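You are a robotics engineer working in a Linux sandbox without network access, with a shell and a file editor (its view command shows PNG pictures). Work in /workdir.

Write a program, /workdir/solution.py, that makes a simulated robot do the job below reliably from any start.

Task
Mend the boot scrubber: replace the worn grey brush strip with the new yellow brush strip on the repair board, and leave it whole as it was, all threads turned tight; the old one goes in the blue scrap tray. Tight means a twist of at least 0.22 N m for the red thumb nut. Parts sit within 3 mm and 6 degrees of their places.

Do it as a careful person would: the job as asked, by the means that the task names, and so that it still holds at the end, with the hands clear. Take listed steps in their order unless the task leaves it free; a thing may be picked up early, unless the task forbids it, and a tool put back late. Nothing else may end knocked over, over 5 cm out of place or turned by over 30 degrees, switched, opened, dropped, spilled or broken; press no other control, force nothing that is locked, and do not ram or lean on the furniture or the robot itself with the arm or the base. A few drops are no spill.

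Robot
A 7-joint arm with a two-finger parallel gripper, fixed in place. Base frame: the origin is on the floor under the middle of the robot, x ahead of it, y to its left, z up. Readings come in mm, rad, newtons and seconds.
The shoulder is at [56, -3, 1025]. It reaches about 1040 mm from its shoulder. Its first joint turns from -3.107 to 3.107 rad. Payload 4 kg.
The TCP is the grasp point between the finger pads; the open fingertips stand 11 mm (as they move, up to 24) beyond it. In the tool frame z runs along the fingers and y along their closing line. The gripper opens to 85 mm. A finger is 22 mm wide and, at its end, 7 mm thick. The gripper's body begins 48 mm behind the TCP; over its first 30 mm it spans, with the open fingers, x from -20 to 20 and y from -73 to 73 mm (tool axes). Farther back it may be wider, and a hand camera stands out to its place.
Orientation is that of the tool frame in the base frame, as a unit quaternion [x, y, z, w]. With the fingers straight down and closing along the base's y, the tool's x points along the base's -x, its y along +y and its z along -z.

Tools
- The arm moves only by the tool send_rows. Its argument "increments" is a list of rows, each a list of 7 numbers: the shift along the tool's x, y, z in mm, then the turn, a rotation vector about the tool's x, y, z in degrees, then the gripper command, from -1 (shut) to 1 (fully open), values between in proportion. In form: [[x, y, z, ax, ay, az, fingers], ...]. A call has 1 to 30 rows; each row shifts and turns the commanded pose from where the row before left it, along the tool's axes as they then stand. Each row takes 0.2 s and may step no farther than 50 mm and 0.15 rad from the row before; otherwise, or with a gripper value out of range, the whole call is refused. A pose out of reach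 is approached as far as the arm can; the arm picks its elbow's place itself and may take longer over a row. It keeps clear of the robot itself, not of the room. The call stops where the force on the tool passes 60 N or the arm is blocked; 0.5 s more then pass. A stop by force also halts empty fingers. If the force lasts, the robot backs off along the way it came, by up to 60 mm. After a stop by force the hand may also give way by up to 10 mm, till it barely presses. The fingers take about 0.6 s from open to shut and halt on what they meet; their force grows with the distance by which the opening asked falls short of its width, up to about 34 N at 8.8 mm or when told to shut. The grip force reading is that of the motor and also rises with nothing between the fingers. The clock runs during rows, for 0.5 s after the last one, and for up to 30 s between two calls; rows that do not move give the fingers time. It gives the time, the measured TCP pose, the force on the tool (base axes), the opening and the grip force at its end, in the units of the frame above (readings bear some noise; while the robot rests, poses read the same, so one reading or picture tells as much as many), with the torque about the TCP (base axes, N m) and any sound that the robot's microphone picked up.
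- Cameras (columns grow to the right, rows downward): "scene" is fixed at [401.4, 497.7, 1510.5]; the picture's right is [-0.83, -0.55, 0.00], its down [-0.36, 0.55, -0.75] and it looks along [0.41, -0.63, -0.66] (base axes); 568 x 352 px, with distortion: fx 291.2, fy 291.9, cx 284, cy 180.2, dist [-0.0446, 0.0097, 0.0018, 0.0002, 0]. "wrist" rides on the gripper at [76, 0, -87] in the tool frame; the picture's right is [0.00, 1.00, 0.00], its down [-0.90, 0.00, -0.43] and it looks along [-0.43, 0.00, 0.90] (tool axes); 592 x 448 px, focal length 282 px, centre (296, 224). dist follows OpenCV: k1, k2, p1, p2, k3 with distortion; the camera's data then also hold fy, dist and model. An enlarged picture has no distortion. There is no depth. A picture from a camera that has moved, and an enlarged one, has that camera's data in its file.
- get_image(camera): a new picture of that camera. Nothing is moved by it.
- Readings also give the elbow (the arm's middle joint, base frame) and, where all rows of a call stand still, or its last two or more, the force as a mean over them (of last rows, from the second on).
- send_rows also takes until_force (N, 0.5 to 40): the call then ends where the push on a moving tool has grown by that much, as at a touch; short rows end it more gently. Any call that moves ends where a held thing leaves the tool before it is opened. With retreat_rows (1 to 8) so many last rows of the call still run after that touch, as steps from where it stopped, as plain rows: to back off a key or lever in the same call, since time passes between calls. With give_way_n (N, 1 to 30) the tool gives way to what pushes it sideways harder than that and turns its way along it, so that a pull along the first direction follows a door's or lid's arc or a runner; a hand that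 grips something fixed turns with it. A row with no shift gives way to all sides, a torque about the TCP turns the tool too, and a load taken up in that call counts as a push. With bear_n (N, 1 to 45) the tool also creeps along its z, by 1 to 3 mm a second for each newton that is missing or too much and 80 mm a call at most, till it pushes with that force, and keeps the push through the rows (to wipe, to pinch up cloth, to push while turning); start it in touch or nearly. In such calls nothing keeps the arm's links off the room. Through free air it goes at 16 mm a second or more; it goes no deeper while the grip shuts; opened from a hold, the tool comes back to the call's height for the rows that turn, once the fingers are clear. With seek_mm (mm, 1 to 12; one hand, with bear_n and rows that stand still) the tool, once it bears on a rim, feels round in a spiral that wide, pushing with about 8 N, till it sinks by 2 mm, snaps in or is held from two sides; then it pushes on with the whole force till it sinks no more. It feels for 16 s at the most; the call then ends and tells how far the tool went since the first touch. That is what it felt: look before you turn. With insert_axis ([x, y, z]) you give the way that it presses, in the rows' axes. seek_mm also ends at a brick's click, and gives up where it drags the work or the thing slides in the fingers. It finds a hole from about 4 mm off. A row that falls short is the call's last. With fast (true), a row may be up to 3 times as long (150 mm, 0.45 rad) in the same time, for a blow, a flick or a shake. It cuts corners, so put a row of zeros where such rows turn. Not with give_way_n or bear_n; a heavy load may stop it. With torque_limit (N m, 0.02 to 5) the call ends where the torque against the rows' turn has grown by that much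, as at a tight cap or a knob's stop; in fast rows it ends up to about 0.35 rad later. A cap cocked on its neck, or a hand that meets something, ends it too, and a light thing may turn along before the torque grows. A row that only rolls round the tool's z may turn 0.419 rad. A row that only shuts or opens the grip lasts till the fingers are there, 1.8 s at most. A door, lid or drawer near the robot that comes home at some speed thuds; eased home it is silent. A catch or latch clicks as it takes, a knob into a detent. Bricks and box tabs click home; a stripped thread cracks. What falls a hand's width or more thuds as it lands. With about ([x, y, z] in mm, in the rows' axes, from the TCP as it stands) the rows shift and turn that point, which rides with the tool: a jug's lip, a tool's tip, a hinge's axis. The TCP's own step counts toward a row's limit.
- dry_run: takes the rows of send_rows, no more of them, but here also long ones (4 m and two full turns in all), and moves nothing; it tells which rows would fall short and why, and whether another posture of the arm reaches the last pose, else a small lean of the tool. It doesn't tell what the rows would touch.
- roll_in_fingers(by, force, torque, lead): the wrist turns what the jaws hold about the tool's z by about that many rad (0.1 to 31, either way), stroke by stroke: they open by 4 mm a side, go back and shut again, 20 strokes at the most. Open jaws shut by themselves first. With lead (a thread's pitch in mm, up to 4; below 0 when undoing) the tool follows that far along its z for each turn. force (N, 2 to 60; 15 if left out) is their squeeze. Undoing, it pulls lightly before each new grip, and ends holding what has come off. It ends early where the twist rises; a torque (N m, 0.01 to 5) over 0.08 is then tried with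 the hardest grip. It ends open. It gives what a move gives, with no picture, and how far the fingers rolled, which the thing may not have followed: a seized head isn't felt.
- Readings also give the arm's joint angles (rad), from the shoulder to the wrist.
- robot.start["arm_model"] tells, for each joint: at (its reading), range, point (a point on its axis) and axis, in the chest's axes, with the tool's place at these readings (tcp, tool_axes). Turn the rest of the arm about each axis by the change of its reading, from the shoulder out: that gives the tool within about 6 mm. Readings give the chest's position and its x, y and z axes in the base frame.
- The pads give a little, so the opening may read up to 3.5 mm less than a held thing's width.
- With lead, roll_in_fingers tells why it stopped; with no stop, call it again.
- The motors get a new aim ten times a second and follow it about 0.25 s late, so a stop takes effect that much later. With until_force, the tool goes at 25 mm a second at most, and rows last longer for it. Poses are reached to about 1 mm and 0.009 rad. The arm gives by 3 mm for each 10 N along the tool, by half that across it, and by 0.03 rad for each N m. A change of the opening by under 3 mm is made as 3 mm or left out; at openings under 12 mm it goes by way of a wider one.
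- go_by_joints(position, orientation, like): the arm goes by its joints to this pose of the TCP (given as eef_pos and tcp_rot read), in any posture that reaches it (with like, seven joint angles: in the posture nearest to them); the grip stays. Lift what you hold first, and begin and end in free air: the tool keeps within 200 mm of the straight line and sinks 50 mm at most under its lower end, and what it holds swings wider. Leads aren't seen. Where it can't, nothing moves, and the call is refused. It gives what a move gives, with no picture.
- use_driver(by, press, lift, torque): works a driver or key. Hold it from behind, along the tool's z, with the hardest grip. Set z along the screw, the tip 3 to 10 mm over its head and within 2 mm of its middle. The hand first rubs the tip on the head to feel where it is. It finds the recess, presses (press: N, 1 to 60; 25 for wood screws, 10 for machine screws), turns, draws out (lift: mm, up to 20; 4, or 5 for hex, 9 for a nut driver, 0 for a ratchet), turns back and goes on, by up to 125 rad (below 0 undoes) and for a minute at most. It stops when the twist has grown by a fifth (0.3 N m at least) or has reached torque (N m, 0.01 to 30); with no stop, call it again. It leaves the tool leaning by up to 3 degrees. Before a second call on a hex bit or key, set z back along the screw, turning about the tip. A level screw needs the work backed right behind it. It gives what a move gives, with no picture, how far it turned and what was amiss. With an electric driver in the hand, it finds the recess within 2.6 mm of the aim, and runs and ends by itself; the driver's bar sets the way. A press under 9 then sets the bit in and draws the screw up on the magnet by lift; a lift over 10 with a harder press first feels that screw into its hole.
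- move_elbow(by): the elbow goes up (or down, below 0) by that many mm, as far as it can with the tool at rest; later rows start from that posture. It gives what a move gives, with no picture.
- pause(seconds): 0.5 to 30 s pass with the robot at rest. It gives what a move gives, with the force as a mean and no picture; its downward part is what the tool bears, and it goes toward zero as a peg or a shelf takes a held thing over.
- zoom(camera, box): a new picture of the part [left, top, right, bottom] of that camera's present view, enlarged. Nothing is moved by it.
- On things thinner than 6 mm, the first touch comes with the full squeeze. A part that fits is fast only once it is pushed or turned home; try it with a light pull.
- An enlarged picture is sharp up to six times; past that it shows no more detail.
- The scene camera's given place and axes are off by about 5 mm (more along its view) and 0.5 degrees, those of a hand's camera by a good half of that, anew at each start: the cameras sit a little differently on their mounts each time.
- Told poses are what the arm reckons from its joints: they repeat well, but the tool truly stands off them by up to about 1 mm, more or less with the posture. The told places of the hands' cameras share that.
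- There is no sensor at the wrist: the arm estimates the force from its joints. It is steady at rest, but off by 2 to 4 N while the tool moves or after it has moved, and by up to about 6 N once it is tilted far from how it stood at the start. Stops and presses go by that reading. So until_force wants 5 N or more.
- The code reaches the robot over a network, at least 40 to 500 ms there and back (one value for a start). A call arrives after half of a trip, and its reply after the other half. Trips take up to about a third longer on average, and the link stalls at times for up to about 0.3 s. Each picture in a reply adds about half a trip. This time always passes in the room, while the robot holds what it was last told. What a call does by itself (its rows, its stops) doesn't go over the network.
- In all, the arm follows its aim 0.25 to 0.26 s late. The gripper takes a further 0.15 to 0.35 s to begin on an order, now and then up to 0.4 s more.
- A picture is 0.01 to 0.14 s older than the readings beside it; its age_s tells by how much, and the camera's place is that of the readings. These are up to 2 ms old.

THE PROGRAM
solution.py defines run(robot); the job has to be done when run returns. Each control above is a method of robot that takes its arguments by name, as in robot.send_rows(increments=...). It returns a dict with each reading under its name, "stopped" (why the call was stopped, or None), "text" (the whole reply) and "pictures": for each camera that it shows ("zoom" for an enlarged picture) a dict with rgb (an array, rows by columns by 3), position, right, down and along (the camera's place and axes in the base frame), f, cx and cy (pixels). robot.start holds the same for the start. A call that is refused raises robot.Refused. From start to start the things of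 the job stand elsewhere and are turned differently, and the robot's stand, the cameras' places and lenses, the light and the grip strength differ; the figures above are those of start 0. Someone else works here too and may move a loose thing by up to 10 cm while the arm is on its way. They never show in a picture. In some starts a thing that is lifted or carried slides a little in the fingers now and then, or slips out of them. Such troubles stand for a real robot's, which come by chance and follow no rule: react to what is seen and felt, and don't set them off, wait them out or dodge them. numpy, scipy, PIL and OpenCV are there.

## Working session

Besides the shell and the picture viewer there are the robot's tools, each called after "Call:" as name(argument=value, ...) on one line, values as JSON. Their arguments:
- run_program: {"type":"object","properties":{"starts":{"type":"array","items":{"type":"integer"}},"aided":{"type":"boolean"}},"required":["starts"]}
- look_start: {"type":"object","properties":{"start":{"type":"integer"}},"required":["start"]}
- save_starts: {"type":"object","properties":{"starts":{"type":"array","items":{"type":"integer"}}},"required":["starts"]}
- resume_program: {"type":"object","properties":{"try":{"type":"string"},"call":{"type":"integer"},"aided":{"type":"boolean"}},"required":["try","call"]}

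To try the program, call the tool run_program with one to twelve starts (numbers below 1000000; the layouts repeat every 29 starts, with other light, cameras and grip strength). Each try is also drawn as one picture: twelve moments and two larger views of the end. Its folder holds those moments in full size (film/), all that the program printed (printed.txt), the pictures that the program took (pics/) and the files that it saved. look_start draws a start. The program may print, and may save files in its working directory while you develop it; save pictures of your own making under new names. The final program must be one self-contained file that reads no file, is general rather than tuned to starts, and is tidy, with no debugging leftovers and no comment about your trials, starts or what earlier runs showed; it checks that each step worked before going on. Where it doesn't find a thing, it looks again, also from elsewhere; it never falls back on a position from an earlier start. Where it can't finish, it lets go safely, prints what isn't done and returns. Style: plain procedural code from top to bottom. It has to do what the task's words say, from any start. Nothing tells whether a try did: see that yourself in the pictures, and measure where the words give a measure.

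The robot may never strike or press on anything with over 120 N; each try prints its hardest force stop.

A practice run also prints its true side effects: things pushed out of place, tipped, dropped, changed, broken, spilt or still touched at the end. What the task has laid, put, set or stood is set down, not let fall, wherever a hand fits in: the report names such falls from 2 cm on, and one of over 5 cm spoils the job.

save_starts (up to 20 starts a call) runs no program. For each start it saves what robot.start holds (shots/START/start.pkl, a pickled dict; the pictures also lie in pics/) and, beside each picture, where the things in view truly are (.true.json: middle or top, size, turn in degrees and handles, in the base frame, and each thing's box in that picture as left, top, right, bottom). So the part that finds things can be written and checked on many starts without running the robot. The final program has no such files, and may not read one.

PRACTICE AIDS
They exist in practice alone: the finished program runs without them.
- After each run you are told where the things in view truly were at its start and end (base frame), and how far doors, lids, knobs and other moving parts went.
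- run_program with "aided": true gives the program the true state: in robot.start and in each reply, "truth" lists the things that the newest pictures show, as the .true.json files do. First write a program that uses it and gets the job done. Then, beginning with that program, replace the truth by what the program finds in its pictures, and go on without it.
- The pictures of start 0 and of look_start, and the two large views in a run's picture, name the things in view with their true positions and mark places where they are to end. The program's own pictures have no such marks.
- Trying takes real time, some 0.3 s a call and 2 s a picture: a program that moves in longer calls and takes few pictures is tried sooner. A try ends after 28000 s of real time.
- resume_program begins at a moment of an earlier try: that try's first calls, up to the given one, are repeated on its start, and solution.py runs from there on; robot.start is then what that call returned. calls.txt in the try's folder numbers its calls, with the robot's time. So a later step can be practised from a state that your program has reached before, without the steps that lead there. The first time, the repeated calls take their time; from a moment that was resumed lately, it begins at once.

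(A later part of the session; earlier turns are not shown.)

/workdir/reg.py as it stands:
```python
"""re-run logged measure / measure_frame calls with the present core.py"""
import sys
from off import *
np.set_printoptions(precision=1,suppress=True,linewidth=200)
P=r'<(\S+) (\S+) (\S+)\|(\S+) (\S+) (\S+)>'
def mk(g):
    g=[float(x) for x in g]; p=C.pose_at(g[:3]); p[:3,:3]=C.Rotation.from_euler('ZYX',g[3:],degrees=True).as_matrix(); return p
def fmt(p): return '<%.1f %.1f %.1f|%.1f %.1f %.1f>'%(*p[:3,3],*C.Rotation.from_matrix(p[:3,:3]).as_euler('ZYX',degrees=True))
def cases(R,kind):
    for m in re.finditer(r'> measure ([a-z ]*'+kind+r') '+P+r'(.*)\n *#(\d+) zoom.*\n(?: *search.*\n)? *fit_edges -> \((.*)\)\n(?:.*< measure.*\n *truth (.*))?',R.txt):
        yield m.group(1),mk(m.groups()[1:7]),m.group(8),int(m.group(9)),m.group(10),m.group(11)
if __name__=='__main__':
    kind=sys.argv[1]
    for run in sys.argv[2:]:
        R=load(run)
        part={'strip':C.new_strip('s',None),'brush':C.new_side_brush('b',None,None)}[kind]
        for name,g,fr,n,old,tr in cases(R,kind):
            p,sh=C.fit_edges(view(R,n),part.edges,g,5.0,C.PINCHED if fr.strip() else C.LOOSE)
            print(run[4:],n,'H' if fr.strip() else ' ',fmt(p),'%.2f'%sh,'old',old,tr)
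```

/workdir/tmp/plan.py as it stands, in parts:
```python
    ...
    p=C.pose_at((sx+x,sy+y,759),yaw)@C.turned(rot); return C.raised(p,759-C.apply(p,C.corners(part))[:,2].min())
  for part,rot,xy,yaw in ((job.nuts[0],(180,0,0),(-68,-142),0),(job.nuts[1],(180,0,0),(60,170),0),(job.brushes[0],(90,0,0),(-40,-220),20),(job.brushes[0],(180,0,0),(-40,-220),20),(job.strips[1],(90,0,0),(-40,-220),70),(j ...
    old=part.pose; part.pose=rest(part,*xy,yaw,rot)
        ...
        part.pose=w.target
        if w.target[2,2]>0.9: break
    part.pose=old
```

```bash
cd /workdir && sed -n 420,930p core.py
```

```text
            return np.sum((pixels - found[:, 3:5]) * found[:, 5:7], axis=1)

        change = least_squares(lambda trial: np.append(spread * np.arctan(misses(trial) / spread), 0.2 * trial),
                               change).x
    agree = np.abs(misses(change)) < max(min(reach / 5, 0.7), 1.2 * pixel)
    return moved(guess, change * freedom), found[agree, 8].sum() / max(traced[:, 8].sum(), 1.5)


# ---------------------------------------------------------------- moving the arm

def tool_pose(job):
    pose = pose_at(job.reply["eef_pos"])
    pose[:3, :3] = Rotation.from_quat(job.reply["tcp_rot"]).as_matrix()
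    return pose


def heading(job, tool):
    """How far the wrist is rolled from its middle at this tool pose."""
    away = tool[:2, 3] - job.shoulder[:2]
    return wrap(yaw_of(tool) - np.degrees(np.arctan2(away[1], away[0])))


def wrist_from_shoulder(job, tool):
    return backed(tool, WRIST_BEHIND_TCP)[:3, 3] - job.shoulder


def can_reach(job, tool):
    return np.linalg.norm(wrist_from_shoulder(job, tool)) <= WRIST_REACH


def uncramped(job, tool):
    """The tool pose, moved ahead if the wrist would come too near the shoulder."""
    return pose_at((max(WRIST_CLEARANCE - wrist_from_shoulder(job, tool)[0], 0), 0, 0)) @ tool


def within_reach(job, tool):
    """The tool pose, leant back just enough for the wrist to get there."""
    tool = tool.copy()
    sideways = np.cross(tool[:3, 3] - job.shoulder, UP)
    lean = Rotation.from_rotvec(0.25 * sideways / np.linalg.norm(sideways), degrees=True).as_matrix()
    for _ in range(120):
        if can_reach(job, tool):
            break
        tool[:3, :3] = lean @ tool[:3, :3]
    return tool


def send(job, steps, **options):
    """Sends rows and tells whether they were stopped. Raises LookupError if the load is lost."""
    rows = [[*map(float, step), job.fingers] for step in steps]
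    for first in range(0, len(rows), 30):
        job.reply = job.robot.send_rows(increments=rows[first:first + 30], **options)
        if job.held:
            job.held.pose = tool_pose(job) @ job.in_hand
            if job.reply["opening"] < 12 or "left the tool" in (job.reply["stopped"] or ""):
                part, job.held = job.held, None
                raise LookupError(f"the {part.name} slipped out of the fingers")
        if job.reply["stopped"]:
            return True
    return False


def path(job, start, goal, step=35.0, turn_step=7.5):
    """Tool poses on the straight way to the goal; a long roll goes the way round that the wrist allows."""
    turn = start[:3, :3].T @ goal[:3, :3]
    twist = np.degrees(np.arctan2(turn[1, 0] - turn[0, 1], turn[0, 0] + turn[1, 1]))
    swing = Rotation.from_matrix(turn @ pose_at(0, -twist)[:3, :3]).as_rotvec(degrees=True)
    if abs(twist) > 20:
        twist += 360 * round((heading(job, start) - heading(job, goal) - twist) / 360)
    shift = start[:3, :3].T @ (goal[:3, 3] - start[:3, 3])
    count = 1 + int(max(np.linalg.norm(shift) / step, np.hypot(np.linalg.norm(swing), twist) / turn_step))
    return [moved(start, [*shift * t, *swing * t]) @ pose_at(0, twist * t) for t in np.linspace(0, 1, count + 1)]


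def steps_along(poses):
    hops = [np.linalg.inv(before) @ after for before, after in zip(poses, poses[1:])]
    return [[*hop[:3, 3], *Rotation.from_matrix(hop[:3, :3]).as_rotvec(degrees=True)] for hop in hops]


def go(job, goal, step=35.0, **options):
    """Moves the tool straight to the goal and tells whether it was stopped."""
    return send(job, steps_along(path(job, tool_pose(job), within_reach(job, goal), step)) + [np.zeros(6)], **options)


def settle(job, goal, tolerance=0.6):
    """Takes out most of the little by which the joints have missed a goal."""
    for _ in range(3):
        miss = np.linalg.inv(tool_pose(job)) @ within_reach(job, goal)
        turn = Rotation.from_matrix(miss[:3, :3]).as_rotvec(degrees=True)
        if np.hypot(*miss[:2, 3]) < tolerance and abs(miss[2, 3]) < 1.2 and np.abs(turn).max() < 0.6 * tolerance:
            return
        send(job, [np.append(0.6 * miss[:3, 3], 0.5 * turn), np.zeros(6)])


def lower(job, goal, force=8.0):
    """Feels its way down to the goal and returns how far above it the tool has stopped."""
    for _ in range(5):
        before = job.reply["eef_pos"][2]
        if not go(job, goal, step=5.0, until_force=force) or before - job.reply["eef_pos"][2] < 1:
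            break
    return job.reply["eef_pos"][2] - goal[2, 3]


def feel_in(job):
    """Bears lightly on the rim that the held part has met and feels round for the hole."""
    send(job, [np.zeros(6)] * 2, bear_n=7, seek_mm=4, insert_axis=(-tool_pose(job)[2, :3]).tolist())


def travel_height(job, tools):
    """The TCP's height at which the hand and its load, turned like these poses, pass over everything."""
    load = np.zeros((1, 3)) if job.held is None else apply(job.in_hand, corners(job.held))
    hang = max(26, -min((load @ tool[2, :3]).min() for tool in tools))
    top = max(apply(thing.pose, corners(thing))[:, 2].max() for thing in others(job, job.held))
    return max(job.frame.pose[2, 3] + TRAVEL_HEIGHT, top + 17 + hang)


def rise(job, height=None):
    """Goes straight up to the travel height; a leaning hand that can't get there is set upright."""
    tool = tool_pose(job)
    goal = raised(tool, (height or travel_height(job, [tool])) - tool[2, 3])
    if goal[2, 3] > tool[2, 3] + 3:
        go(job, goal, step=12.0 if job.held else 25.0)
    if goal[2, 3] > job.reply["eef_pos"][2] + 12:
        go(job, hand_over(level(goal)), step=12.0)


def travel(job, goal):
    """Goes up and over to the goal, or to the travel height above it."""
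    height = travel_height(job, path(job, tool_pose(job), goal))
    rise(job, height)
    if go(job, raised(goal, max(height - goal[2, 3], 0)), step=30.0):
        raise RuntimeError(f"the arm was stopped on its way: {job.reply['stopped']}")


def go_to_lookout(job, x, y):
    """Takes the hand high over a place, with the arm in its usual posture."""
    tool = hand_over(pose_at((x, y, LOOKOUT_HEIGHT)), lean=20)
    if job.frame is not None:
        travel(job, tool)
        job.reply = job.robot.move_elbow(by=300)
    try:
        job.reply = job.robot.go_by_joints(position=tool[:3, 3].tolist(), like=ELBOW_UP,
                                           orientation=Rotation.from_matrix(tool[:3, :3]).as_quat().tolist())
    except job.robot.Refused:
        go(job, tool)


def set_fingers(job, opening):
    job.fingers = float(np.clip(opening / 42.5 - 1, -1, 1))
    send(job, [np.zeros(6)])


def roll(job, angle, lead=0.0, step=23.0, **options):
    """Rolls the tool, clockwise from above, following a thread of this lead."""
    count = 1 + int(abs(angle) / step)
    return send(job, [[0, 0, lead * angle / 360 / count, 0, 0, angle / count]] * count, **options)


# ---------------------------------------------------------------- finding things

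def others(job, part):
    return [job.frame] + [other for other in job.parts if other is not part and other.pose is not None]


def seat_of(job, part):
    return job.frame.pose @ part.seat


def on_seat(job, part):
    """Whether the part is at, or straight above, its place in the scrubber."""
    return part.seat is not None and np.linalg.norm((part.pose - seat_of(job, part))[:2, 3]) < 5


def turned_like(part, pose, reference):
    """Of the two ways round that a strip or the tray can be read, the one nearer the reference."""
    flip = part.kind != "brush" and abs(wrap(yaw_of(pose) - yaw_of(reference))) > 90
    return pose @ pose_at(0, 180) if flip else pose


def measure(job, part, guess, freedom=LOOSE):
    """The part's exact pose if it is within a few mm of the guess, else None."""
    if part.kind == "nut":
        view = look(job, guess[:3, 3], 20)
        pose, score = search(view, part.stencil, guess[:3, 3], 12, [0], 0.5)
        pose, share = fit_edges(view, part.edges, pose, 1.5, ROUND)
        return pose if score > 0.25 and share > 0.8 else None
    view = hide(look(job), [job.held] if job.held not in (None, part) else [])
    freedom, least = (LYING, 0.45) if part.kind == "tray" else (freedom, 0.7)
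    pose, share = fit_edges(view, part.edges, guess, 5.0, freedom)
    return pose if share > least else None


def spot(job, part, view, centre, radius):
    """Searches a view for the part, on the board or at its seat's height; None if it isn't there."""
    taken = [other.pose[:3, 3] for other in others(job, part) if other.kind == part.kind]
    heights = [part.height] + ([] if part.seat is None else [part.seat[2, 3]])
    cell = 1.0 if part.kind == "nut" else 2.0
    matches = [search(view, part.stencil, np.append(centre[:2], job.frame.pose[2, 3] + height), radius, part.yaws,
                      cell, taken) for height in heights]
    pose, score = max(matches, key=lambda match: match[1])
    if score < 0.35:
        return None
    if part.kind == "nut":
        return measure(job, part, pose)
    pose, share = fit_edges(view, part.edges, pose, 5.0, LYING)
    return pose if share > 0.55 else None


def viewpoints(job, near):
    """Tool poses that look down on a place, first from close by and then from farther round."""
    for back, aside, height in ((50, 0, 200), (70, 0, 270), (70, 110, 270), (70, -110, 270), (170, 0, 270)):
        place = pose_at(np.append(near[:2], job.frame.pose[2, 3] + height), yaw_of(job.frame.pose))
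        yield uncramped(job, hand_over(place @ pose_at((-back, aside, 0)), lean=20))


def find(job, part):
    """Looks for the part round the place where it was last seen, then all over the board."""
    places = [apply(job.frame.pose, (-25, y, 0)) for y in (210, -210)]
    tries = [(tool, place) for tools in zip(*[viewpoints(job, place) for place in places])
             for tool, place in zip(tools, places)]
    if part.pose is not None:
        tries = [(tool, part.pose[:3, 3]) for tool in viewpoints(job, part.pose[:3, 3])] + tries[2:6]
    for tool, place in tries:
        travel(job, tool)
        pose = spot(job, part, hide(look(job), [job.held] if job.held else []), place, 200)
        if pose is not None:
            part.pose = turned_like(part, pose, job.frame.pose)
            return
    raise LookupError(f"the {part.name} isn't standing anywhere in sight")


def shift_frame(job, pose):
    """Takes a new pose of the frame, which carries along whatever sits in it."""
    for part in job.parts:
        if part.pose is not None and part is not job.held and on_seat(job, part):
            part.pose = pose @ np.linalg.inv(job.frame.pose) @ part.pose
    job.frame.pose = pose


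def measure_frame(job):
    """Fits the open frame's walls and strips in a new picture; tells whether they were there."""
    covers = [part for part in job.parts if part is job.held or part.kind == "brush"]
    edges = job.frame.edges + [(shade, apply(strip.seat, points), outward @ strip.seat[:3, :3].T, one_sided)
                               for strip in job.strips if strip is not job.held and on_seat(job, strip)
                               for shade, points, outward, one_sided in strip.edges]
    pose, share = fit_edges(hide(look(job), covers), edges, job.frame.pose, 3.0, FLAT)
    if share > 0.6:
        shift_frame(job, pose)
    return share > 0.6


def find_frame(job):
    """Finds the frame again, by a side brush that sits on it or else by its strips."""
    mounted = [part for part in job.brushes if part is not job.held and on_seat(job, part)]
    if mounted:
        brush = mounted[0]
        riders = [(part, np.linalg.inv(job.frame.pose) @ part.pose) for part in job.parts
                  if part is not job.held and part.pose is not None and on_seat(job, part)]
        find(job, brush)
        job.frame.pose = pose_at(np.append(apply(brush.pose, np.linalg.inv(brush.seat)[:3, 3])[:2], job.frame.pose[2, 3]),
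                                 yaw_of(brush.pose) - yaw_of(brush.seat))
        for part, place in riders:
            part.pose = job.frame.pose @ place
        return
    for tool in viewpoints(job, job.frame.pose[:3, 3]):
        travel(job, tool)
        view = hide(look(job), [job.held] if job.held else [])
        pose, score = search(view, job.frame.stencil, apply(job.frame.pose, STRIP_TOP * UP), 140,
                             yaw_of(job.frame.pose) + np.arange(-45, 46, 1.5), 2.0)
        if score > 0.3:
            shift_frame(job, raised(pose, -STRIP_TOP))
            if measure_frame(job):
                return
    raise RuntimeError("the scrubber's frame can't be found")


def nut_pair(view):
    """The tops of two round red things of a nut's size that stand a stud spacing apart."""
    _, _, stats, centres = cv2.connectedComponentsWithStats((view.layers["red"] > 0.9).astype(np.uint8))
    blobs = [(ray_through(view, centre), 2 * np.sqrt(area / np.pi)) for (_, _, w, h, area), centre in zip(stats, centres)
             if area > 60 and area > 0.6 * w * h and max(w, h) < 1.5 * min(w, h)]
    best, least = None, 0.25
    for (first, first_size), (second, second_size) in combinations(blobs, 2):
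        drop = 2 * STUD_Y / np.linalg.norm(first - second)
        sizes = [size / view.f * drop * (ray @ view.camera[:3, 2]) for ray, size in ((first, first_size), (second, second_size))]
        misfit = np.abs(np.array(sizes) / 35 - 1).max()
        if misfit < least and NUT_DROPS[0] < drop < NUT_DROPS[1]:
            best, least = [view.camera[:3, 3] + drop * ray for ray in (first, second)], misfit
    return best


def frame_from_nuts(job, tops):
    """The frame's pose, with its x pointing away from the robot."""
    middle, span = np.mean(tops, axis=0), tops[1] - tops[0]
    pose = pose_at(middle - NUT_TOP * UP, np.degrees(np.arctan2(span[1], span[0])) - 90)
    return pose if abs(heading(job, pose)) <= 90 else pose @ pose_at(0, 180)


def lay_out(job, pose):
    """Sets up the model of the whole scrubber at this pose of its frame."""
    job.frame = new_frame(pose)
    job.nuts = [new_nut("right thumb nut", pose_at((0, -STUD_Y, NUT_TOP)), pose_at((-30, -145, 0))),
                new_nut("left thumb nut", pose_at((0, STUD_Y, NUT_TOP)), pose_at((-142, STUD_Y, 0)))]
    job.brushes = [new_side_brush("right side brush", pose_at((0, -STUD_Y, BRUSH_TOP)), pose_at((-40, -210, 0))),
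                   new_side_brush("left side brush", pose_at((0, STUD_Y, BRUSH_TOP), 180), pose_at((-165, -45, 0), -90))]
    job.strips = [new_strip("strip", pose_at((x, 0, STRIP_TOP), 90)) for x in SLOTS_X]
    job.parts = job.nuts + job.brushes + job.strips
    for part in job.parts:
        part.pose = seat_of(job, part)


def sight_scrubber(job, x, y):
    """Looks from high over a place for two thumb nuts on two side brushes."""
    job.frame = None
    go_to_lookout(job, x, y)
    job.white = white_of(job.robot.get_image(camera="wrist")["pictures"]["wrist"]["rgb"])
    view = look(job)
    tops = nut_pair(view)
    if tops is None:
        return False
    lay_out(job, frame_from_nuts(job, tops))
    return all(search(view, brush.stencil, brush.pose[:3, 3], 8, [yaw_of(brush.pose)], 2.0)[1] > 0.2
               for brush in job.brushes)


def calibrate(job):
    """Finds how the hand camera truly sits, from views of both nuts' holes from near and far."""
    sightings = []
    for index, nut in enumerate(job.nuts):
        inward = -np.sign(nut.seat[1, 3])
        for back, aside, height, turn, lean in ((50, 130, 170, 0, 20), (50, 0, 170, 0, 20), (0, 0, 60, 0, 22),
                                                (0, 0, 35, 80, 0), (0, 0, 35, -80, 0), (25, 0, 40, 0, 0)):
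            place = pose_at(nut.pose[:3, 3], yaw_of(job.frame.pose) + turn)
            travel(job, hand_over(place @ pose_at((-back, inward * aside, height)), lean))
            pose = measure(job, nut, level(nut.pose))
            if pose is None:
                return False
            camera = tool_pose(job) @ job.camera_in_tool
            sightings.append((index, camera, apply(np.linalg.inv(moved(camera, job.mount)), pose[:3, 3])))
            nut.pose = level(pose)

    def misses(unknown):
        tops = np.column_stack([unknown[6:10].reshape(2, 2), [unknown[10]] * 2])
        rows = [unknown[:6] / [3, 3, 3, 0.3, 0.3, 0.3], [(np.linalg.norm(tops[0] - tops[1]) - 2 * STUD_Y) / 0.3]]
        for index, camera, seen in sightings:
            miss = apply(np.linalg.inv(moved(camera, unknown[:6])), tops[index]) - seen
            distance = np.linalg.norm(seen)
            depth = miss @ seen / distance
            rows += [(miss - depth * seen / distance) / (0.1 + distance / 2000), [depth / (distance / 170) ** 2]]
        return np.concatenate(rows)

    first, second = (nut.pose[:3, 3] for nut in job.nuts)
    fit = least_squares(misses, np.concatenate([job.mount, first[:2], second[:2], first[2:]]))
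    if np.abs(fit.fun).max() > 6:
        return False
    job.mount = fit.x[:6]
    lay_out(job, frame_from_nuts(job, np.column_stack([fit.x[6:10].reshape(2, 2), [fit.x[10]] * 2])))
    return True


def find_board(job):
    """Finds the outline of the board that the scrubber stands on."""
    job.board = new_board()
    for back, height in ((110, 270), (150, 330), (60, 330)):
        travel(job, hand_over(job.frame.pose @ pose_at((-back, 0, height)), lean=20))
        job.board.pose, score = search(look(job), job.board.stencil, job.frame.pose[:3, 3], 200,
                                       yaw_of(job.frame.pose) + np.arange(-90, 90, 2), 4.0)
        if score > 0.3:
            return
    raise RuntimeError("the repair board can't be made out")


def take_stock(job):
    """Finds the scrubber, its board, the scrap tray and the new strip."""
    set_fingers(job, 85)
    if not any(sight_scrubber(job, x, y) and calibrate(job) for x, y in LOOKOUTS):
        job.frame = None
        raise RuntimeError("the scrubber can't be found")
    find_board(job)
    job.tray, job.spare = new_tray(), new_strip("new strip", None)
    job.parts += [job.tray, job.spare]
    find(job, job.tray)
    find(job, job.spare)


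def pick_out_worn_strip(job):
    """Tells the grey strip from the yellow ones in the open frame."""
    for tool in viewpoints(job, job.frame.pose[:3, 3]):
        travel(job, tool)
        if not measure_frame(job):
            find_frame(job)
            continue
        view = look(job)
        tufts = [apply(job.frame.pose, plan_grid((x, 0, STRIP_TOP + 14), 6, 1.0) * [1, 8, 1]) for x in SLOTS_X]
        yellow = np.array([sample(view, "yellow", project(view, points)).mean() for points in tufts])
        if np.sort(yellow)[0] < 0.5 * np.sort(yellow)[1]:
            break
    else:
        raise RuntimeError("the worn strip can't be told from the others")
    job.worn = job.strips[np.argmin(yellow)]
    grey = new_strip("worn strip", None, "black")
    job.worn.name, job.worn.stencil, job.worn.boxes = grey.name, grey.stencil, grey.boxes
    job.spare.seat = job.worn.seat
    job.strips.append(job.spare)


# ---------------------------------------------------------------- picking up and setting down

def hand_room(job, part, tool):
    return room_for(apply(tool, hand_points(part.opening, part.width)), others(job, part)).min()


def choose_grasp(job, part):
    """The hand's pose in the part's axes: the plainest one that keeps clear of the neighbours."""
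    if part.kind == "nut":
        ways = [(turn, lean, 0, 0) for turn in range(0, 360, 15) for lean in (0, -20, 20)]
    else:
        ways = [(turn, part.lean, tip, -np.sign(tip) * 1.5) for turn in (0, 180) for tip in (0, -6, 6, -12, 12)]
    best, top_score = None, -np.inf
    for turn, lean, tip, aside in ways:
        grasp = hand_over(pose_at(part.rise * UP, turn) @ pose_at((0, aside, 0)), lean, tip)
        tool = level(part.pose) @ grasp
        twist = abs(heading(job, tool))
        backwards = part.kind == "brush" and abs(heading(job, seat_of(job, part) @ grasp)) > 90
        score = (min(hand_room(job, part, tool), 8 if part.kind == "nut" else 2) - 0.004 * twist
                 - 20 * (twist > MOST_ROLL) - 10 * backwards - 0.15 * abs(tip) - 0.35 * abs(lean - part.lean))
        if score > top_score:
            best, top_score = grasp, score
    return best


def reach_for(job, part):
    """Brings the open fingers round the part, looking again at each stage of the way down."""
    rise(job)
    set_fingers(job, part.opening)
    for attempt in range(8):
        if attempt > 0:
            was_seated = on_seat(job, part)
            find(job, part)
            if was_seated and abs(part.pose[2, 3] - seat_of(job, part)[2, 3]) < 4 and not on_seat(job, part):
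                find_frame(job)
        travel(job, level(part.pose) @ choose_grasp(job, part))
        pose = measure(job, part, level(part.pose))
        if pose is None:
            continue
        part.pose = pose
        grasp = choose_grasp(job, part)
        travel(job, level(part.pose) @ grasp)
        above = 22 + corners(part)[:, 2].max()
        for height in (above, 0):
            if lower(job, raised(level(part.pose) @ grasp, height)) > 3:
                break
            pose = measure(job, part, level(part.pose))
            if pose is None or apart(pose, part.pose, part.length) > 4:
                break
            part.pose = pose
            if height:
                settle(job, raised(level(pose) @ grasp, height), 0.8)
        else:
            return
    raise LookupError(f"the fingers can't get round the {part.name}")


def grip(job, part, width=None):
    set_fingers(job, 0)
    if abs(job.reply["opening"] - (width or part.width) + 0.5) > 3.5:
        raise LookupError(f"the fingers missed the {part.name}")


def take_hold(job, part):
    """Notes that the gripped part now rides with the hand, square to the finger pads."""
    in_hand = np.linalg.inv(tool_pose(job)) @ part.pose
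    if part.kind != "nut":
        pitch = np.degrees(np.arctan2(-in_hand[0, 2], -in_hand[2, 2]))
        in_hand = moved(moved(pose_at(in_hand[:3, 3] * [1, 0, 1]), (0, 0, 0, 0, pitch, 0)), (0, 0, 0, 180, 0, 0)) \
            @ pose_at(0, 0 if in_hand[0, 0] > 0 else 180)
    job.held, job.in_hand = part, in_hand


def measure_hold(job):
    """Looks at how the held part sits in the fingers; tells whether it could be made out."""
    part = job.held
    pose = measure(job, part, tool_pose(job) @ job.in_hand, PINCHED)
    if pose is not None:
        part.pose, job.in_hand = pose, np.linalg.inv(tool_pose(job)) @ pose
    return pose is not None


def release(job):
    part, job.held = job.held, None
    set_fingers(job, part.opening)


def pick_up(job, part):
    reach_for(job, part)
    if part.kind == "nut" and on_seat(job, part):
        unscrew(job, part)
    else:
        grip(job, part)
        take_hold(job, part)
    rise(job)


def tool_for(job, target):
    """The tool pose that holds the part at the target, with room for the fingers and little roll."""
    part = job.held
    tools = [target @ pose_at(0, turn) @ np.linalg.inv(job.in_hand) for turn in part.turns]
    if part.kind == "nut":
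        return max(tools, key=lambda tool: min(hand_room(job, part, tool), 8) - 0.03 * abs(heading(job, tool)))
    return min(tools, key=lambda tool: abs(heading(job, tool)))
```

```bash
cd /workdir && sed -n 930,1460p core.py
```

```text
def set_down(job, target, slack=10.0):
    """Lowers the held part and lets go if it meets the ground within the slack of the target's height."""
    if lower(job, raised(tool_for(job, target), slack + 15)) < 3:
        measure_hold(job)
        if 2 < lower(job, raised(tool_for(job, target), -slack - 2), force=6.0) < 2 * slack + 2:
            release(job)
            return True
    rise(job)
    return False


def free_places(job, part, wish, margin):
    """Poses on the board, turned like the wish, with room round the part: the best come first."""
    spots = apply(job.board.pose, plan_grid(0, BOARD_HALF[1], 5.0).reshape(-1, 3))
    lattice = product(*map(np.linspace, corners(part).min(axis=0), corners(part).max(axis=0), (11, 3, 3)))
    outlines = spots[:, None] + np.unique((list(lattice) @ wish[:3, :3].T * [1, 1, 0]).round(), axis=0) + UP
    to_edge = (BOARD_HALF - np.abs(apply(np.linalg.inv(job.board.pose), outlines)[..., :2])).min(axis=(1, 2))
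    spots, outlines, to_edge = (values[to_edge > 0] for values in (spots, outlines, to_edge))
    room = room_for(outlines, others(job, part)).min(axis=1)
    score = np.minimum(room, margin) + np.minimum(to_edge, margin) - 0.1 * np.linalg.norm(spots - wish[:3, 3], axis=1)
    free = room > 4
    while free.any():
        best = spots[np.argmax(np.where(free, score, -np.inf))]
        yield pose_at(best - wish[:3, 3] - (corners(part) @ wish[2, :3]).min() * UP) @ wish
        free &= np.linalg.norm(spots - best, axis=1) > 30


def park(job):
    """Sets the held part down on the board, near its resting place and clear of everything else."""
    part = job.held
    for (least_room, slack), turn in product(((4, 10), (0, 40)), (0, 90)):
        targets = free_places(job, part, job.frame.pose @ part.rest @ pose_at(0, turn), 14)
        tools = ((target, tool_for(job, target)) for target in targets)
        usable = ((target, tool) for target, tool in tools if can_reach(job, tool)
                  and abs(heading(job, tool)) < MOST_ROLL and hand_room(job, part, tool) > least_room)
        for target, tool in islice(usable, 2):
            travel(job, tool)
            if set_down(job, target, slack):
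                return
    raise RuntimeError(f"there is no free place for the {part.name}")


def handle(job, part, put):
    """Picks the part up and puts it, starting over after a slip, a miss or a failed check."""
    for attempt in range(8):
        try:
            if attempt > 0:
                stand_up(job, part)
            pick_up(job, part)
            if put(job, part):
                return
            if job.held:
                park(job)
        except LookupError as mishap:
            print(f"Trying again: {mishap}.")
            set_fingers(job, max(part.opening, job.reply["opening"] + 8))
            go(job, backed(tool_pose(job), 40), step=15.0)
    raise RuntimeError(f"the {part.name} couldn't be put in its place")


# ---------------------------------------------------------------- finding a part that has fallen

def beyond_board(job, points):
    """How far points lie behind or beside the board, where the bench is cluttered."""
    local = apply(np.linalg.inv(job.board.pose), points)
    return np.maximum(local[..., 0] - BOARD_HALF[0], np.abs(local[..., 1]) - BOARD_HALF[1])


def cast(eyes, rays, thing, pose):
    """For each ray (a column), how far it runs to the thing, or infinity, and which box it meets."""
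    back = np.linalg.inv(pose).astype(np.float32)
    eyes, rays = back[:3, :3] @ eyes + back[:3, 3:], back[:3, :3] @ rays
    if thing.kind == "nut":
        normals = np.vstack([circle(1.0, 12)[:6], UP]).astype(np.float32)
        eyes, rays = normals @ eyes, normals @ rays
    reach, met = np.full(rays.shape[1], np.inf, np.float32), np.zeros(rays.shape[1], int)
    for index, (_, xs, ys, zs) in enumerate(thing.boxes):
        bounds = np.array([xs] * (len(rays) - 2) + [ys, zs], np.float32).T[..., None]
        first, second = (bounds - eyes) / (rays + 1e-9)
        entry = np.minimum(first, second).max(axis=0)
        hit = entry < np.minimum(np.maximum(first, second).min(axis=0), reach)
        reach[hit], met[hit] = entry[hit], index
    return reach, met


def gather_rays(job, part, centre, radius):
    """Rays through a ball round the centre from views on all sides, and what each of them shows.

    A ray has the distance to the known thing that it ends on, and for each box of the part a gain:
    by how much that box's colour would suit it better than the known thing's.
    """
    gathered = []
    for back, aside, lean in ((50, 0, 20), (50, 170, 20), (230, 0, 45), (50, -170, 20), (-30, 0, 10)):
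        x, y, _ = apply(np.linalg.inv(job.board.pose), centre) + (-back, aside, 0)
        place = (min(x, BOARD_HALF[0] - 60), np.clip(y, 20 - BOARD_HALF[1], BOARD_HALF[1] - 20), 245)
        travel(job, uncramped(job, hand_over(job.board.pose @ pose_at(place), lean)))
        view = look(job, centre, 1.2 * radius)
        eye = view.camera[:3, 3]
        across = np.random.default_rng(0).uniform(-radius, radius, (12000, 2)) @ view.camera[:3, :2].T
        pixels = project(view, centre + across)[:, None]
        seen = sample(view, "seen", pixels)[:, 0] > 0.9
        rays = (centre + across - eye)[seen].T
        rays, eyes = rays / np.linalg.norm(rays, axis=0), np.tile(eye[:, None], seen.sum())

        def colours(thing):
            return np.array([sample(view, box[0], pixels)[seen, 0] for box in thing.boxes])

        depth, explained = np.full(seen.sum(), 9999.0), np.full(seen.sum(), 0.35)
        for thing in [job.board] + others(job, part):
            reach, met = cast(eyes, rays, thing, thing.pose)
            explained = np.where(reach < depth, np.choose(met, colours(thing)), explained)
            depth = np.minimum(reach, depth)
        gathered.append(np.vstack([eyes, rays, depth, colours(part) - explained]))
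    return np.random.default_rng(0).permutation(np.hstack(gathered), axis=1).astype(np.float32)


def fit_to_rays(job, part, table, hints):
    """The pose, hinted at or turned any way, in which the part explains most, and its body's mean gain."""
    hull, middle = corners(part), pose_at(-part.height / 2 * UP)
    units = np.array([0.15 * np.ptp(hull[:, 0]) / 2] * 3 + [20] * 3)
    to_board = np.linalg.inv(job.board.pose)

    def shifted(pose, change):
        """The pose changed about the part's middle, but kept out of the board and the bench."""
        pose = moved(pose @ middle, change) @ np.linalg.inv(middle)
        points = apply(to_board @ pose, hull)
        ground = -1 - BOARD_THICKNESS * (np.abs(points[:, :2]) > BOARD_HALF).any(axis=1)
        return raised(pose, max(0, (ground - points[:, 2]).max()))

    def gains(pose, count):
        reach, met = cast(table[:3, :count], table[3:6, :count], part, pose)
        hits = np.flatnonzero(reach < table[6, :count] + 3)
        return table[7 + met[hits], hits], met[hits]

    def polish(poses, keep, count, stride):
        def loss(change, pose):
            return -gains(shifted(pose, change * units), count)[0].sum()
        best = sorted(poses, key=lambda pose: loss(np.zeros(6), pose))[:keep]
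        options = {"initial_simplex": stride * np.vstack([np.eye(6), np.full(6, -0.3)]), "maxfev": 200}
        return [shifted(pose, minimize(loss, np.zeros(6), (pose,), "Nelder-Mead", options=options).x * units)
                for pose in best]

    odd = table[:, table[7] > 0.5]
    if odd.shape[1] < 20:
        return None, 0.0
    rng, poses, stances = np.random.default_rng(0), [], sum(part.stances, [])
    for count, ray in enumerate(odd.T[rng.integers(odd.shape[1], size=6000)]):
        stance = stances[count // 2 % len(stances)] if count % 2 else rng.uniform(-180, 180, 3)
        pose = pose_at(0, rng.uniform(0, 360)) @ turned(stance)
        inside = apply(pose, [rng.uniform(*span) for span in part.boxes[0][1:]])
        height = job.board.pose[2, 3] + rng.exponential(35)
        poses.append(pose_at(ray[:3] + ray[3:6] * (height - ray[2]) / ray[5] - inside) @ pose)
    poses = polish(polish(poses, 40, 5000, 1.0) + hints, 6, 15000, 0.7)
    pose = polish(poses, 1, 30000, 0.3)[0]
    lookalikes = [shifted(pose, (0, 0, 0, *turn)) for turn in (0 * UP, *180 * np.eye(3), (90, 0, 0), (-90, 0, 0))]
    pose = polish(polish(polish(lookalikes, 6, 15000, 0.5), 3, 60000, 0.2), 1, 60000, 0.1)[0]
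    gain, met = gains(pose, 60000)
    return pose, gain[met == 0].sum() / max(np.sum(met == 0), 50)


def locate(job, part):
    """Finds the part however it lies: first round where it was last seen, then all over the board."""
    for place in [part.pose[:3, 3]] + [apply(job.board.pose, (0, y, 0)) for y in (-200, 200, 0)]:
        centre = np.append(place[:2], job.board.pose[2, 3] + 30)
        hints = [part.pose] + ([] if part.seat is None else [seat_of(job, part)])
        for radius in (200, 30 + part.length / 2):
            pose, gain = fit_to_rays(job, part, gather_rays(job, part, centre, radius), hints)
            if gain < 0.45 or beyond_board(job, pose[:3, 3]) > 100:
                break
            centre, hints = apply(pose, -part.height / 2 * UP), [pose]
        else:
            part.pose = pose
            return
    raise RuntimeError(f"the {part.name} can't be found")


# ---------------------------------------------------------------- standing a fallen part up again

def lean_of(tools):
    return np.degrees(np.arccos(np.clip(-tools[..., 2, 2], -1, 1)))


def can_work(job, part, tools, points, least_room):
    """Whether the arm gets to these leaning tool poses in turn, with room for the hand at the last."""
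    tool = tools[-1]
    hand = apply(tool, points)
    clutter = job.board.pose[2, 3] + np.minimum(2 * beyond_board(job, hand) - 45, 260)
    if (abs(heading(job, tool)) > MOST_ROLL or not can_reach(job, backed(tool, 30)) or np.any(hand[:, 2] < clutter)
            or np.hypot(*wrist_from_shoulder(job, backed(tool, 30))[:2]) < WRIST_CLEARANCE
            or room_for(hand, others(job, part)).min() < least_room):
        return False
    poses = [tool_pose(job)]
    for tool in tools:
        before = backed(tool, 60)
        poses += path(job, poses[-1], raised(before, 140), 200, 40)[1:] + [before, tool, raised(tool, 160)]
    rows = [[*map(float, step), 0.0] for step in steps_along(poses)]
    return "short" not in job.robot.dry_run(increments=rows)["text"]


def pinches_between(job, part, pose, stances):
    """The pinches with which the part can go from this pose to one of these stances, the best first."""
    spins = np.array([turned((0, angle, 0)) @ pose_at(0, flip) for angle in range(0, 360, 5) for flip in (0, 180)])
    ground = job.board.pose[2, 3] - BOARD_THICKNESS * (apply(pose, corners(part))[:, 2].min() < job.board.pose[2, 3] - 5)
    ways = []
    for (spot, width), rotation, turn in product(part.pinches, stances, part.turns):
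        points = hand_points(width + 12, width)
        stance, start = turned(rotation), pose @ pose_at(0, turn)
        ends = [raised(stance, -apply(stance, corners(part))[:, 2].min()), raised(start, -ground)]
        leans = np.array([lean_of(end @ spot @ spins) for end in ends])
        usable = leans.max(axis=0) < 66
        for x, inset in product(range(-8, 9, 4), (4, 7, 10)):
            grasps = spot @ spins[usable] @ pose_at((-x, 0, inset - fingertip(width)))
            floor = np.min([(end @ grasps)[:, 2, :3] @ points.T + (end @ grasps)[:, 2, 3:] for end in ends], axis=(0, 2))
            costs = (0.0004 * (leans[:, usable] ** 2).sum(axis=0) + 0.05 * abs(spot[0, 3])
                     - 0.5 * min(inset, 11 - abs(x)) - np.minimum(floor, 3.5))
            ways += [SimpleNamespace(cost=cost, grasp=grasp, start=start, stance=stance, width=width, points=points)
                     for cost, grasp in zip(costs[floor > 1], grasps[floor > 1])]
    itself = SimpleNamespace(pose=np.eye(4), boxes=part.boxes)
    ways.sort(key=lambda way: way.cost)
    return (way for way in ways if room_for(apply(way.grasp, way.points), [itself]).min() > 2)


def place_for(job, part, way, better):
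    """A free pose for the part in the way's stance, from which a better stance can be reached in turn."""
    for turn in (0, 180, 90, 270, 45, 135, 225, 315):
        wish = job.frame.pose @ part.rest @ pose_at(0, turn) @ way.stance
        targets = (target for target in free_places(job, part, wish, 50)
                   if can_work(job, part, [way.start @ way.grasp, target @ way.grasp], way.points, 5))
        for target in islice(targets, 8):
            if not better or any(can_work(job, part, [onward.start @ onward.grasp], onward.points, 8)
                                 for onward in islice(pinches_between(job, part, target, better), 40)):
                return target
    return None


def plan_turn(job, part):
    """A pinch and a place that bring the part upright, or else as near to it as one move can."""
    for least_room, rank in product((3, 0.5, -3), range(len(part.stances))):
        tried = []
        for way in pinches_between(job, part, part.pose, part.stances[rank]):
            tool = way.start @ way.grasp
            if any(np.abs(tool - other)[:3, :3].max() < 0.2 for other in tried):
                continue
            if len(tried) < 6 and can_work(job, part, [tool], way.points, least_room):
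                way.target = place_for(job, part, way, sum(part.stances[:rank], []))
                if way.target is not None:
                    return way
                tried.append(tool)
    return None


def turn_over(job, part, way):
    """Takes the part with a leaning hand and sets it down in its new stance."""
    tool = way.start @ way.grasp
    set_fingers(job, way.width + 12)
    travel(job, backed(tool, 60))
    for distance in (60, 20, 0):
        if lower(job, backed(tool, distance)) > 4:
            raise LookupError(f"the fingers can't get round the {part.name}")
        if distance < 60:
            settle(job, backed(tool, distance))
    grip(job, part, way.width)
    job.held, job.in_hand = part, np.linalg.inv(way.grasp)
    for tool in (way.target @ way.grasp, way.start @ way.grasp):
        travel(job, tool)
        if lower(job, raised(tool, 12)) < 8:
            break
    settle(job, raised(tool, 12))
    lower(job, raised(tool, -10), force=5.0)
    job.held = None
    set_fingers(job, way.width + 12)
    go(job, backed(tool_pose(job), 50), step=10.0)


def stand_up(job, part):
    """Finds a part that may have fallen, and turns it until it stands in its seat or on the board."""
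    for _ in range(6):
        locate(job, part)
        if on_seat(job, part) and tilt_of(part.pose) < 8:
            part.pose = raised(level(part.pose), part.height * (part.pose[2, 2] < 0))
            return
        on_board = abs(part.pose[2, 3] - job.board.pose[2, 3] - part.height) < 4
        if on_board and part.pose[2, 2] > 0.98 and hand_room(job, part, level(part.pose) @ choose_grasp(job, part)) > 0:
            return
        go_to_lookout(job, *LOOKOUTS[0])
        way = plan_turn(job, part)
        if way is None:
            return
        turn_over(job, part, way)
        go_to_lookout(job, *LOOKOUTS[0])
    raise LookupError(f"the {part.name} won't stand up")


# ---------------------------------------------------------------- the thumb nuts

def regrip(job, nut, wrist):
    """Opens, rolls the wrist to this heading, centres on the nut and grips it again."""
    set_fingers(job, nut.opening)
    roll(job, heading(job, tool_pose(job)) - wrist)
    pose = measure(job, nut, level(nut.pose))
    if pose is None or apart(pose, nut.pose) > 5:
        raise LookupError(f"the {nut.name} isn't on its stud")
    nut.pose = pose
    settle(job, hand_over(pose_at(pose[:3, 3] + nut.rise * UP, yaw_of(tool_pose(job)))), 0.9)
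    grip(job, nut)


def height_over_seat(job, part):
    return part.pose[2, 3] - seat_of(job, part)[2, 3]


def unscrew(job, nut):
    """Turns the nut until a light pull lifts it off its stud."""
    for _ in range(20):
        regrip(job, nut, -HALF_STROKE)
        take_hold(job, nut)
        roll(job, -2 * HALF_STROKE, THREAD_PITCH)
        if height_over_seat(job, nut) > THREAD_LENGTH - 0.5:
            before = job.reply["eef_pos"][2]
            stopped = send(job, [[0, 0, -1.25, 0, 0, 0]] * 4, until_force=7)
            if job.reply["eef_pos"][2] > before + 2.5:
                return
            if not stopped:
                send(job, [[0, 0, 5, 0, 0, 0]])
        job.held = None
    raise RuntimeError(f"the {nut.name} won't come off")


def measure_stud(job, nut):
    """The middle of the stud's tip, a dark spot over the side brush; None if it isn't seen."""
    tip = raised(seat_of(job, nut), STUD_TOP - NUT_TOP)
    view = look(job, tip[:3, 3], 15)
    stencil = [("wood", (-0.5, 2.5), (-2, 2), -2), ("wood", (-5, -2.5), (-3, 3), 1)]
    stencil += mirrored("wood", (-2, 2), (4.5, 7), 0.5)
    pose, score = search(view, stencil, tip[:3, 3], 6, [yaw_of(tool_pose(job))], 0.25)
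    pose, share = fit_edges(view, dark_spot_edges(2.0), pose, 1.6, FLAT * [1, 1, 0, 0, 0, 0])
    return pose[:3, 3] if score > 0.5 and share > 0.7 else None


def start_nut(job, nut):
    """Sets the held nut onto its stud; tells whether it has sunk onto the tip."""
    for _ in range(4):
        travel(job, hand_over(seat_of(job, nut) @ pose_at((-25, 0, 0))))
        tip = measure_stud(job, nut)
        if tip is None:
            find_frame(job)
            continue
        if not measure_hold(job) or tilt_of(job.in_hand) > 4:
            return False
        foot = apply(job.in_hand, -nut.height * UP)
        tool = hand_over(pose_at(tip, HALF_STROKE - heading(job, pose_at(tip)))) @ pose_at(-foot)
        go(job, raised(tool, 9))
        go(job, raised(tool, 3))
        settle(job, raised(tool, 3))
        if lower(job, raised(tool, -7), force=6.0) > 5:
            feel_in(job)
        if -6 < job.reply["eef_pos"][2] - tool[2, 3] < -2:
            return True
    return False


def screw_on(job, nut):
    """Puts the held nut on its stud and turns it tight."""
    if not start_nut(job, nut):
        return False
    send(job, [[0, 0, 0.7, 0, 0, 0]])
    roll(job, 2 * HALF_STROKE, THREAD_PITCH)
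    job.held = None
    for _ in range(20):
        regrip(job, nut, HALF_STROKE)
        if roll(job, 2 * HALF_STROKE, THREAD_PITCH, torque_limit=TWIST_LIMIT):
            # A tight nut is down on the side brush and stops a short turn from a fresh grip as well.
            regrip(job, nut, 30)
            if roll(job, 60, step=7.0, torque_limit=TWIST_LIMIT) and height_over_seat(job, nut) < 1.5:
                set_fingers(job, nut.opening)
                rise(job)
                return True
    set_fingers(job, nut.opening)
    return False


# ---------------------------------------------------------------- the strips and side brushes

def put_aside(job, part):
    park(job)
    return True


def put_in_tray(job, strip):
    """Lays the held strip in the middle of the scrap tray and checks that it lies there."""
    tray = job.tray
    for _ in range(5):
        target = raised(tray.pose, TRAY_FLOOR + strip.height - tray.height)
        travel(job, tool_for(job, target))
        lower(job, raised(tool_for(job, target), tray.height + 12))
        pose = measure(job, tray, tray.pose)
        if pose is not None and apart(pose, tray.pose, tray.length) < 6 and set_down(job, target):
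            break
        find(job, tray)
    else:
        return False
    strip.seat = None
    find(job, tray)
    pose = measure(job, strip, level(strip.pose))
    return pose is not None and np.all(np.abs(apply(np.linalg.inv(tray.pose), pose[:3, 3])) < (25, 22, 15))


def sight_frame(job, part):
    """Measures the frame from over the held part's seat, with the load out of the way."""
    for _ in range(3):
        aside = (0, 60, 0) if part.kind == "brush" else (0, 0, 0)
        travel(job, tool_for(job, seat_of(job, part) @ pose_at(aside)))
        if measure_frame(job):
            return
        find_frame(job)
    raise RuntimeError("the scrubber's frame can't be seen well enough")


def line_up(job, target, height):
    """Brings the held part to this height over the target, allowing for how it sits in the fingers."""
    lower(job, raised(tool_for(job, target), height + 7))
    measure_hold(job)
    tool = tool_for(job, target)
    lower(job, raised(tool, height))
    settle(job, raised(tool, height))
    return tool


def slide_on_brush(job, target):
    """Lowers the held side brush down its stud and past the frame's wall."""
    tool = line_up(job, target, STUD_TOP - STRIP_TOP + 3)
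    over_wall = raised(tool, WALL_TOP - STRIP_TOP + 3)
    if lower(job, over_wall) > 3:
        feel_in(job)
    else:
        settle(job, over_wall)
    lower(job, raised(tool, -4))


def slide_in_strip(job, target):
    """Lowers the held strip between the walls and then the lugs; it tips if an end catches."""
    strip = job.held
    for edge in (WALL_TOP, LUG_TOP):
        gate = edge - (STRIP_TOP - strip.height)
        tool = line_up(job, target, gate + 3)
        lower(job, raised(tool, gate - 9))
        measure_hold(job)
        if tilt_of(strip.pose) > 1.5 or height_over_seat(job, strip) > gate - 3:
            return


def sits_right(job, part):
    """Looks whether the part lies flat and square in its seat."""
    pose = measure(job, part, part.pose)
    if pose is None:
        return False
    part.pose = pose
    return apart(pose, turned_like(part, seat_of(job, part), pose), part.length) < 2.6


def put_in_seat(job, part):
    """Fits the held strip into its slot, or the side brush onto its stud."""
    if abs(heading(job, tool_for(job, seat_of(job, part)))) > MOST_ROLL - 20:
        return False
    nudge = np.zeros(3)
    for across, turn in [(0, 0), (0, 0), (0.8, 0.4), (-0.8, -0.4), (0.8, -0.4), (-0.8, 0.4)]:
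        sight_frame(job, part)
        target = pose_at(nudge) @ seat_of(job, part) @ pose_at((0, across, 0), turn)
        travel(job, tool_for(job, target))
        (slide_on_brush if part.kind == "brush" else slide_in_strip)(job, target)
        if sits_right(job, part):
            release(job)
            return sits_right(job, part)
        if tilt_of(part.pose) > 1.5:
            nudge -= 0.6 * np.sign(part.pose[2, 0]) * level(part.pose)[:3, 0]  # away from the end that caught
    return False


def check_whole(job):
    """Looks once more at everything that was put back."""
    for part in job.brushes:
        travel(job, level(part.pose) @ choose_grasp(job, part))
        if not sits_right(job, part):
            raise RuntimeError(f"the {part.name} doesn't sit right")


def let_go(job):
    """Sets down whatever is still held and takes the hand up, clear of the work."""
    if job.frame is None:
        return
    try:
        if job.held:
            park(job)
    except (RuntimeError, LookupError):
        if job.held:
            lower(job, raised(tool_pose(job), job.frame.pose[2, 3] - job.reply["eef_pos"][2]), force=6.0)
    job.held = None
    set_fingers(job, 50)
    travel(job, hand_over(job.frame.pose @ pose_at((-130, 0, 280)), lean=20))


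def run(robot):
    job = SimpleNamespace(robot=robot, reply=robot.start, wrist=robot.start["pictures"]["wrist"], fingers=1.0,
                          mount=np.zeros(6), frame=None, held=None)
    job.camera_in_tool = np.linalg.inv(tool_pose(job)) @ camera_pose(job.wrist)
    job.shoulder = np.array(robot.start["chest position"]) + [60, 0, 0]
    steps = [
        ("find the scrubber, the new strip and the tray", lambda: take_stock(job)),
        ("take off the thumb nuts", lambda: [handle(job, nut, put_aside) for nut in job.nuts]),
        ("take off the side brushes", lambda: [handle(job, brush, put_aside) for brush in job.brushes]),
        ("pick out the worn strip", lambda: pick_out_worn_strip(job)),
        ("lay the worn strip in the scrap tray", lambda: handle(job, job.worn, put_in_tray)),
        ("fit the new strip", lambda: handle(job, job.spare, put_in_seat)),
        ("put back the side brushes", lambda: [handle(job, brush, put_in_seat) for brush in job.brushes[::-1]]),
        ("screw on and tighten the thumb nuts", lambda: [handle(job, nut, screw_on) for nut in job.nuts]),
        ("check the scrubber", lambda: check_whole(job)),
    ]
    try:
        while steps:
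            steps[0][1]()
            steps.pop(0)
        print("The scrubber is mended.")
    except (RuntimeError, LookupError, robot.Refused) as trouble:
        print(f"Stopped: {trouble}. Not done: {'; '.join(name for name, _ in steps)}.")
    let_go(job)
```

```bash
cd /workdir && python3 - <<'E'
s=open('tmp/plan.py').read()
a=s.index("for part,rot,xy,yaw in ("); b=s.index("\n",a)
s=s[:a]+"for part,rot,xy,yaw in [(job.nuts[0],(180,0,0),(-68,-142),0)]+[(job.brushes[0],r,(-40,-220),20) for r in ((-90,0,0),(-135,0,0),(-50,0,0),(90,0,0),(180,0,0),(0,90,0))]+[(job.strips[1],r,(-40,-220),70) for r in ((90,0,0),(131,0,0),(180,0,0))]:"+s[b:]
s=s.replace("if w.target[2,2]>0.9: break","if w.target[2,2]>0.8: break")
open('tmp/plan.py','w').write(s)
E
timeout 560 python3 tmp/plan.py
```

```text
(no output)
```

```bash
cd /workdir && (time timeout 200 python3 -u tmp/plan.py) 2>&1 | head -50
```

```text
right thumb nut (180, 0, 0) w 34 at [ -9.   0. -25.] lean 50 -> 40 <555.0 -290.0 776.0|0.0 90.0 0.0> -1.6 0.7s
right thumb nut (180, 0, 0) w 34 at [13.  0.  6.] lean 25 -> 65 <620.0 -225.0 776.1|180.0 0.0 0.0> -4.9 0.5s
right side brush (-90, 0, 0) w 72 at [ -4. -18. -36.] lean 0 -> 40 <460.0 -275.0 816.8|90.0 0.0 -50.0> -6.4 1.9s
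right side brush (-90, 0, 0) w 30 at [-4.  0.  8.] lean 50 -> 0 <580.0 -300.0 831.0|0.0 0.0 0.0> -6.0 0.2s
right side brush (-135, 0, 0) w 72 at [ -4. -18. -36.] lean 45 -> 40 <460.0 -275.0 816.8|90.0 0.0 -50.0> -4.2 1.9s
right side brush (-135, 0, 0) w 30 at [-4.  0.  8.] lean 50 -> 0 <580.0 -300.0 831.0|0.0 0.0 0.0> -6.0 0.2s
right side brush (-50, 0, 0) w 30 at [-4.  0.  8.] lean 50 -> 0 <580.0 -300.0 831.0|0.0 0.0 0.0> -6.0 0.2s
right side brush (90, 0, 0) w 72 at [ -2.   9. -36.] lean 35 -> 55 <610.0 -250.0 859.0|0.0 90.0 0.0> -5.3 0.7s
right side brush (90, 0, 0) w 72 at [ -5. -20. -36.] lean 45 -> 57 <505.0 -275.0 816.8|-90.0 0.0 -50.0> -3.3 1.7s
right side brush (90, 0, 0) w 30 at [-0.  0.  9.] lean 52 -> 15 <610.0 -250.0 831.0|0.0 0.0 0.0> -5.8 0.2s
right side brush (180, 0, 0) w 30 at [  0.   0. -75.] lean 0 -> 45 <460.0 -210.0 769.6|90.0 0.0 -135.0> -7.7 1.9s
right side brush (180, 0, 0) w 72 at [ -4. -18. -36.] lean 45 -> 40 <460.0 -275.0 816.8|90.0 0.0 -50.0> -4.2 1.9s
right side brush (180, 0, 0) w 30 at [-4.  0.  8.] lean 50 -> 0 <580.0 -300.0 831.0|0.0 0.0 0.0> -6.0 0.2s
right side brush (0, 90, 0) w 30 at [-10.   0. -70.] lean 40 -> 63 <515.0 -275.0 769.6|-90.0 0.0 -135.0> -6.3 3.8s
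right side brush (0, 90, 0) w 72 at [  3. -21. -36.] lean 45 -> 40 <610.0 -250.0 816.8|0.0 0.0 -50.0> -4.0 0.5s
right side brush (0, 90, 0) w 30 at [3. 0. 8.] lean 50 -> 5 <610.0 -250.0 831.0|0.0 0.0 0.0> -6.0 0.2s
strip (90, 0, 0) w 38 at [ 0. 12.  1.] lean 0 -> 0 <605.0 -310.0 777.0|0.0 0.0 90.0> -8.5 36.0s
strip (90, 0, 0) w 38 at [ 0. 12.  1.] lean 0 -> 0 <605.0 -310.0 777.0|0.0 0.0 90.0> -8.5 35.9s
strip (90, 0, 0) w 38 at [ 0. 12.  1.] lean 0 -> 0 <605.0 -310.0 777.0|0.0 0.0 90.0> -8.5 36.9s
strip (90, 0, 0) w 38 at [ 0. 12.  1.] lean 0 -> 0 <605.0 -310.0 777.0|0.0 0.0 90.0> -8.5 37.4s
strip (131, 0, 0) w 36 at [ -4.   0. -28.] lean 49 -> 49 <500.0 -230.0 781.9|90.0 0.0 131.0> -2.1 8.4s

real	3m20.008s
user	3m9.176s
sys	0m10.704s
```

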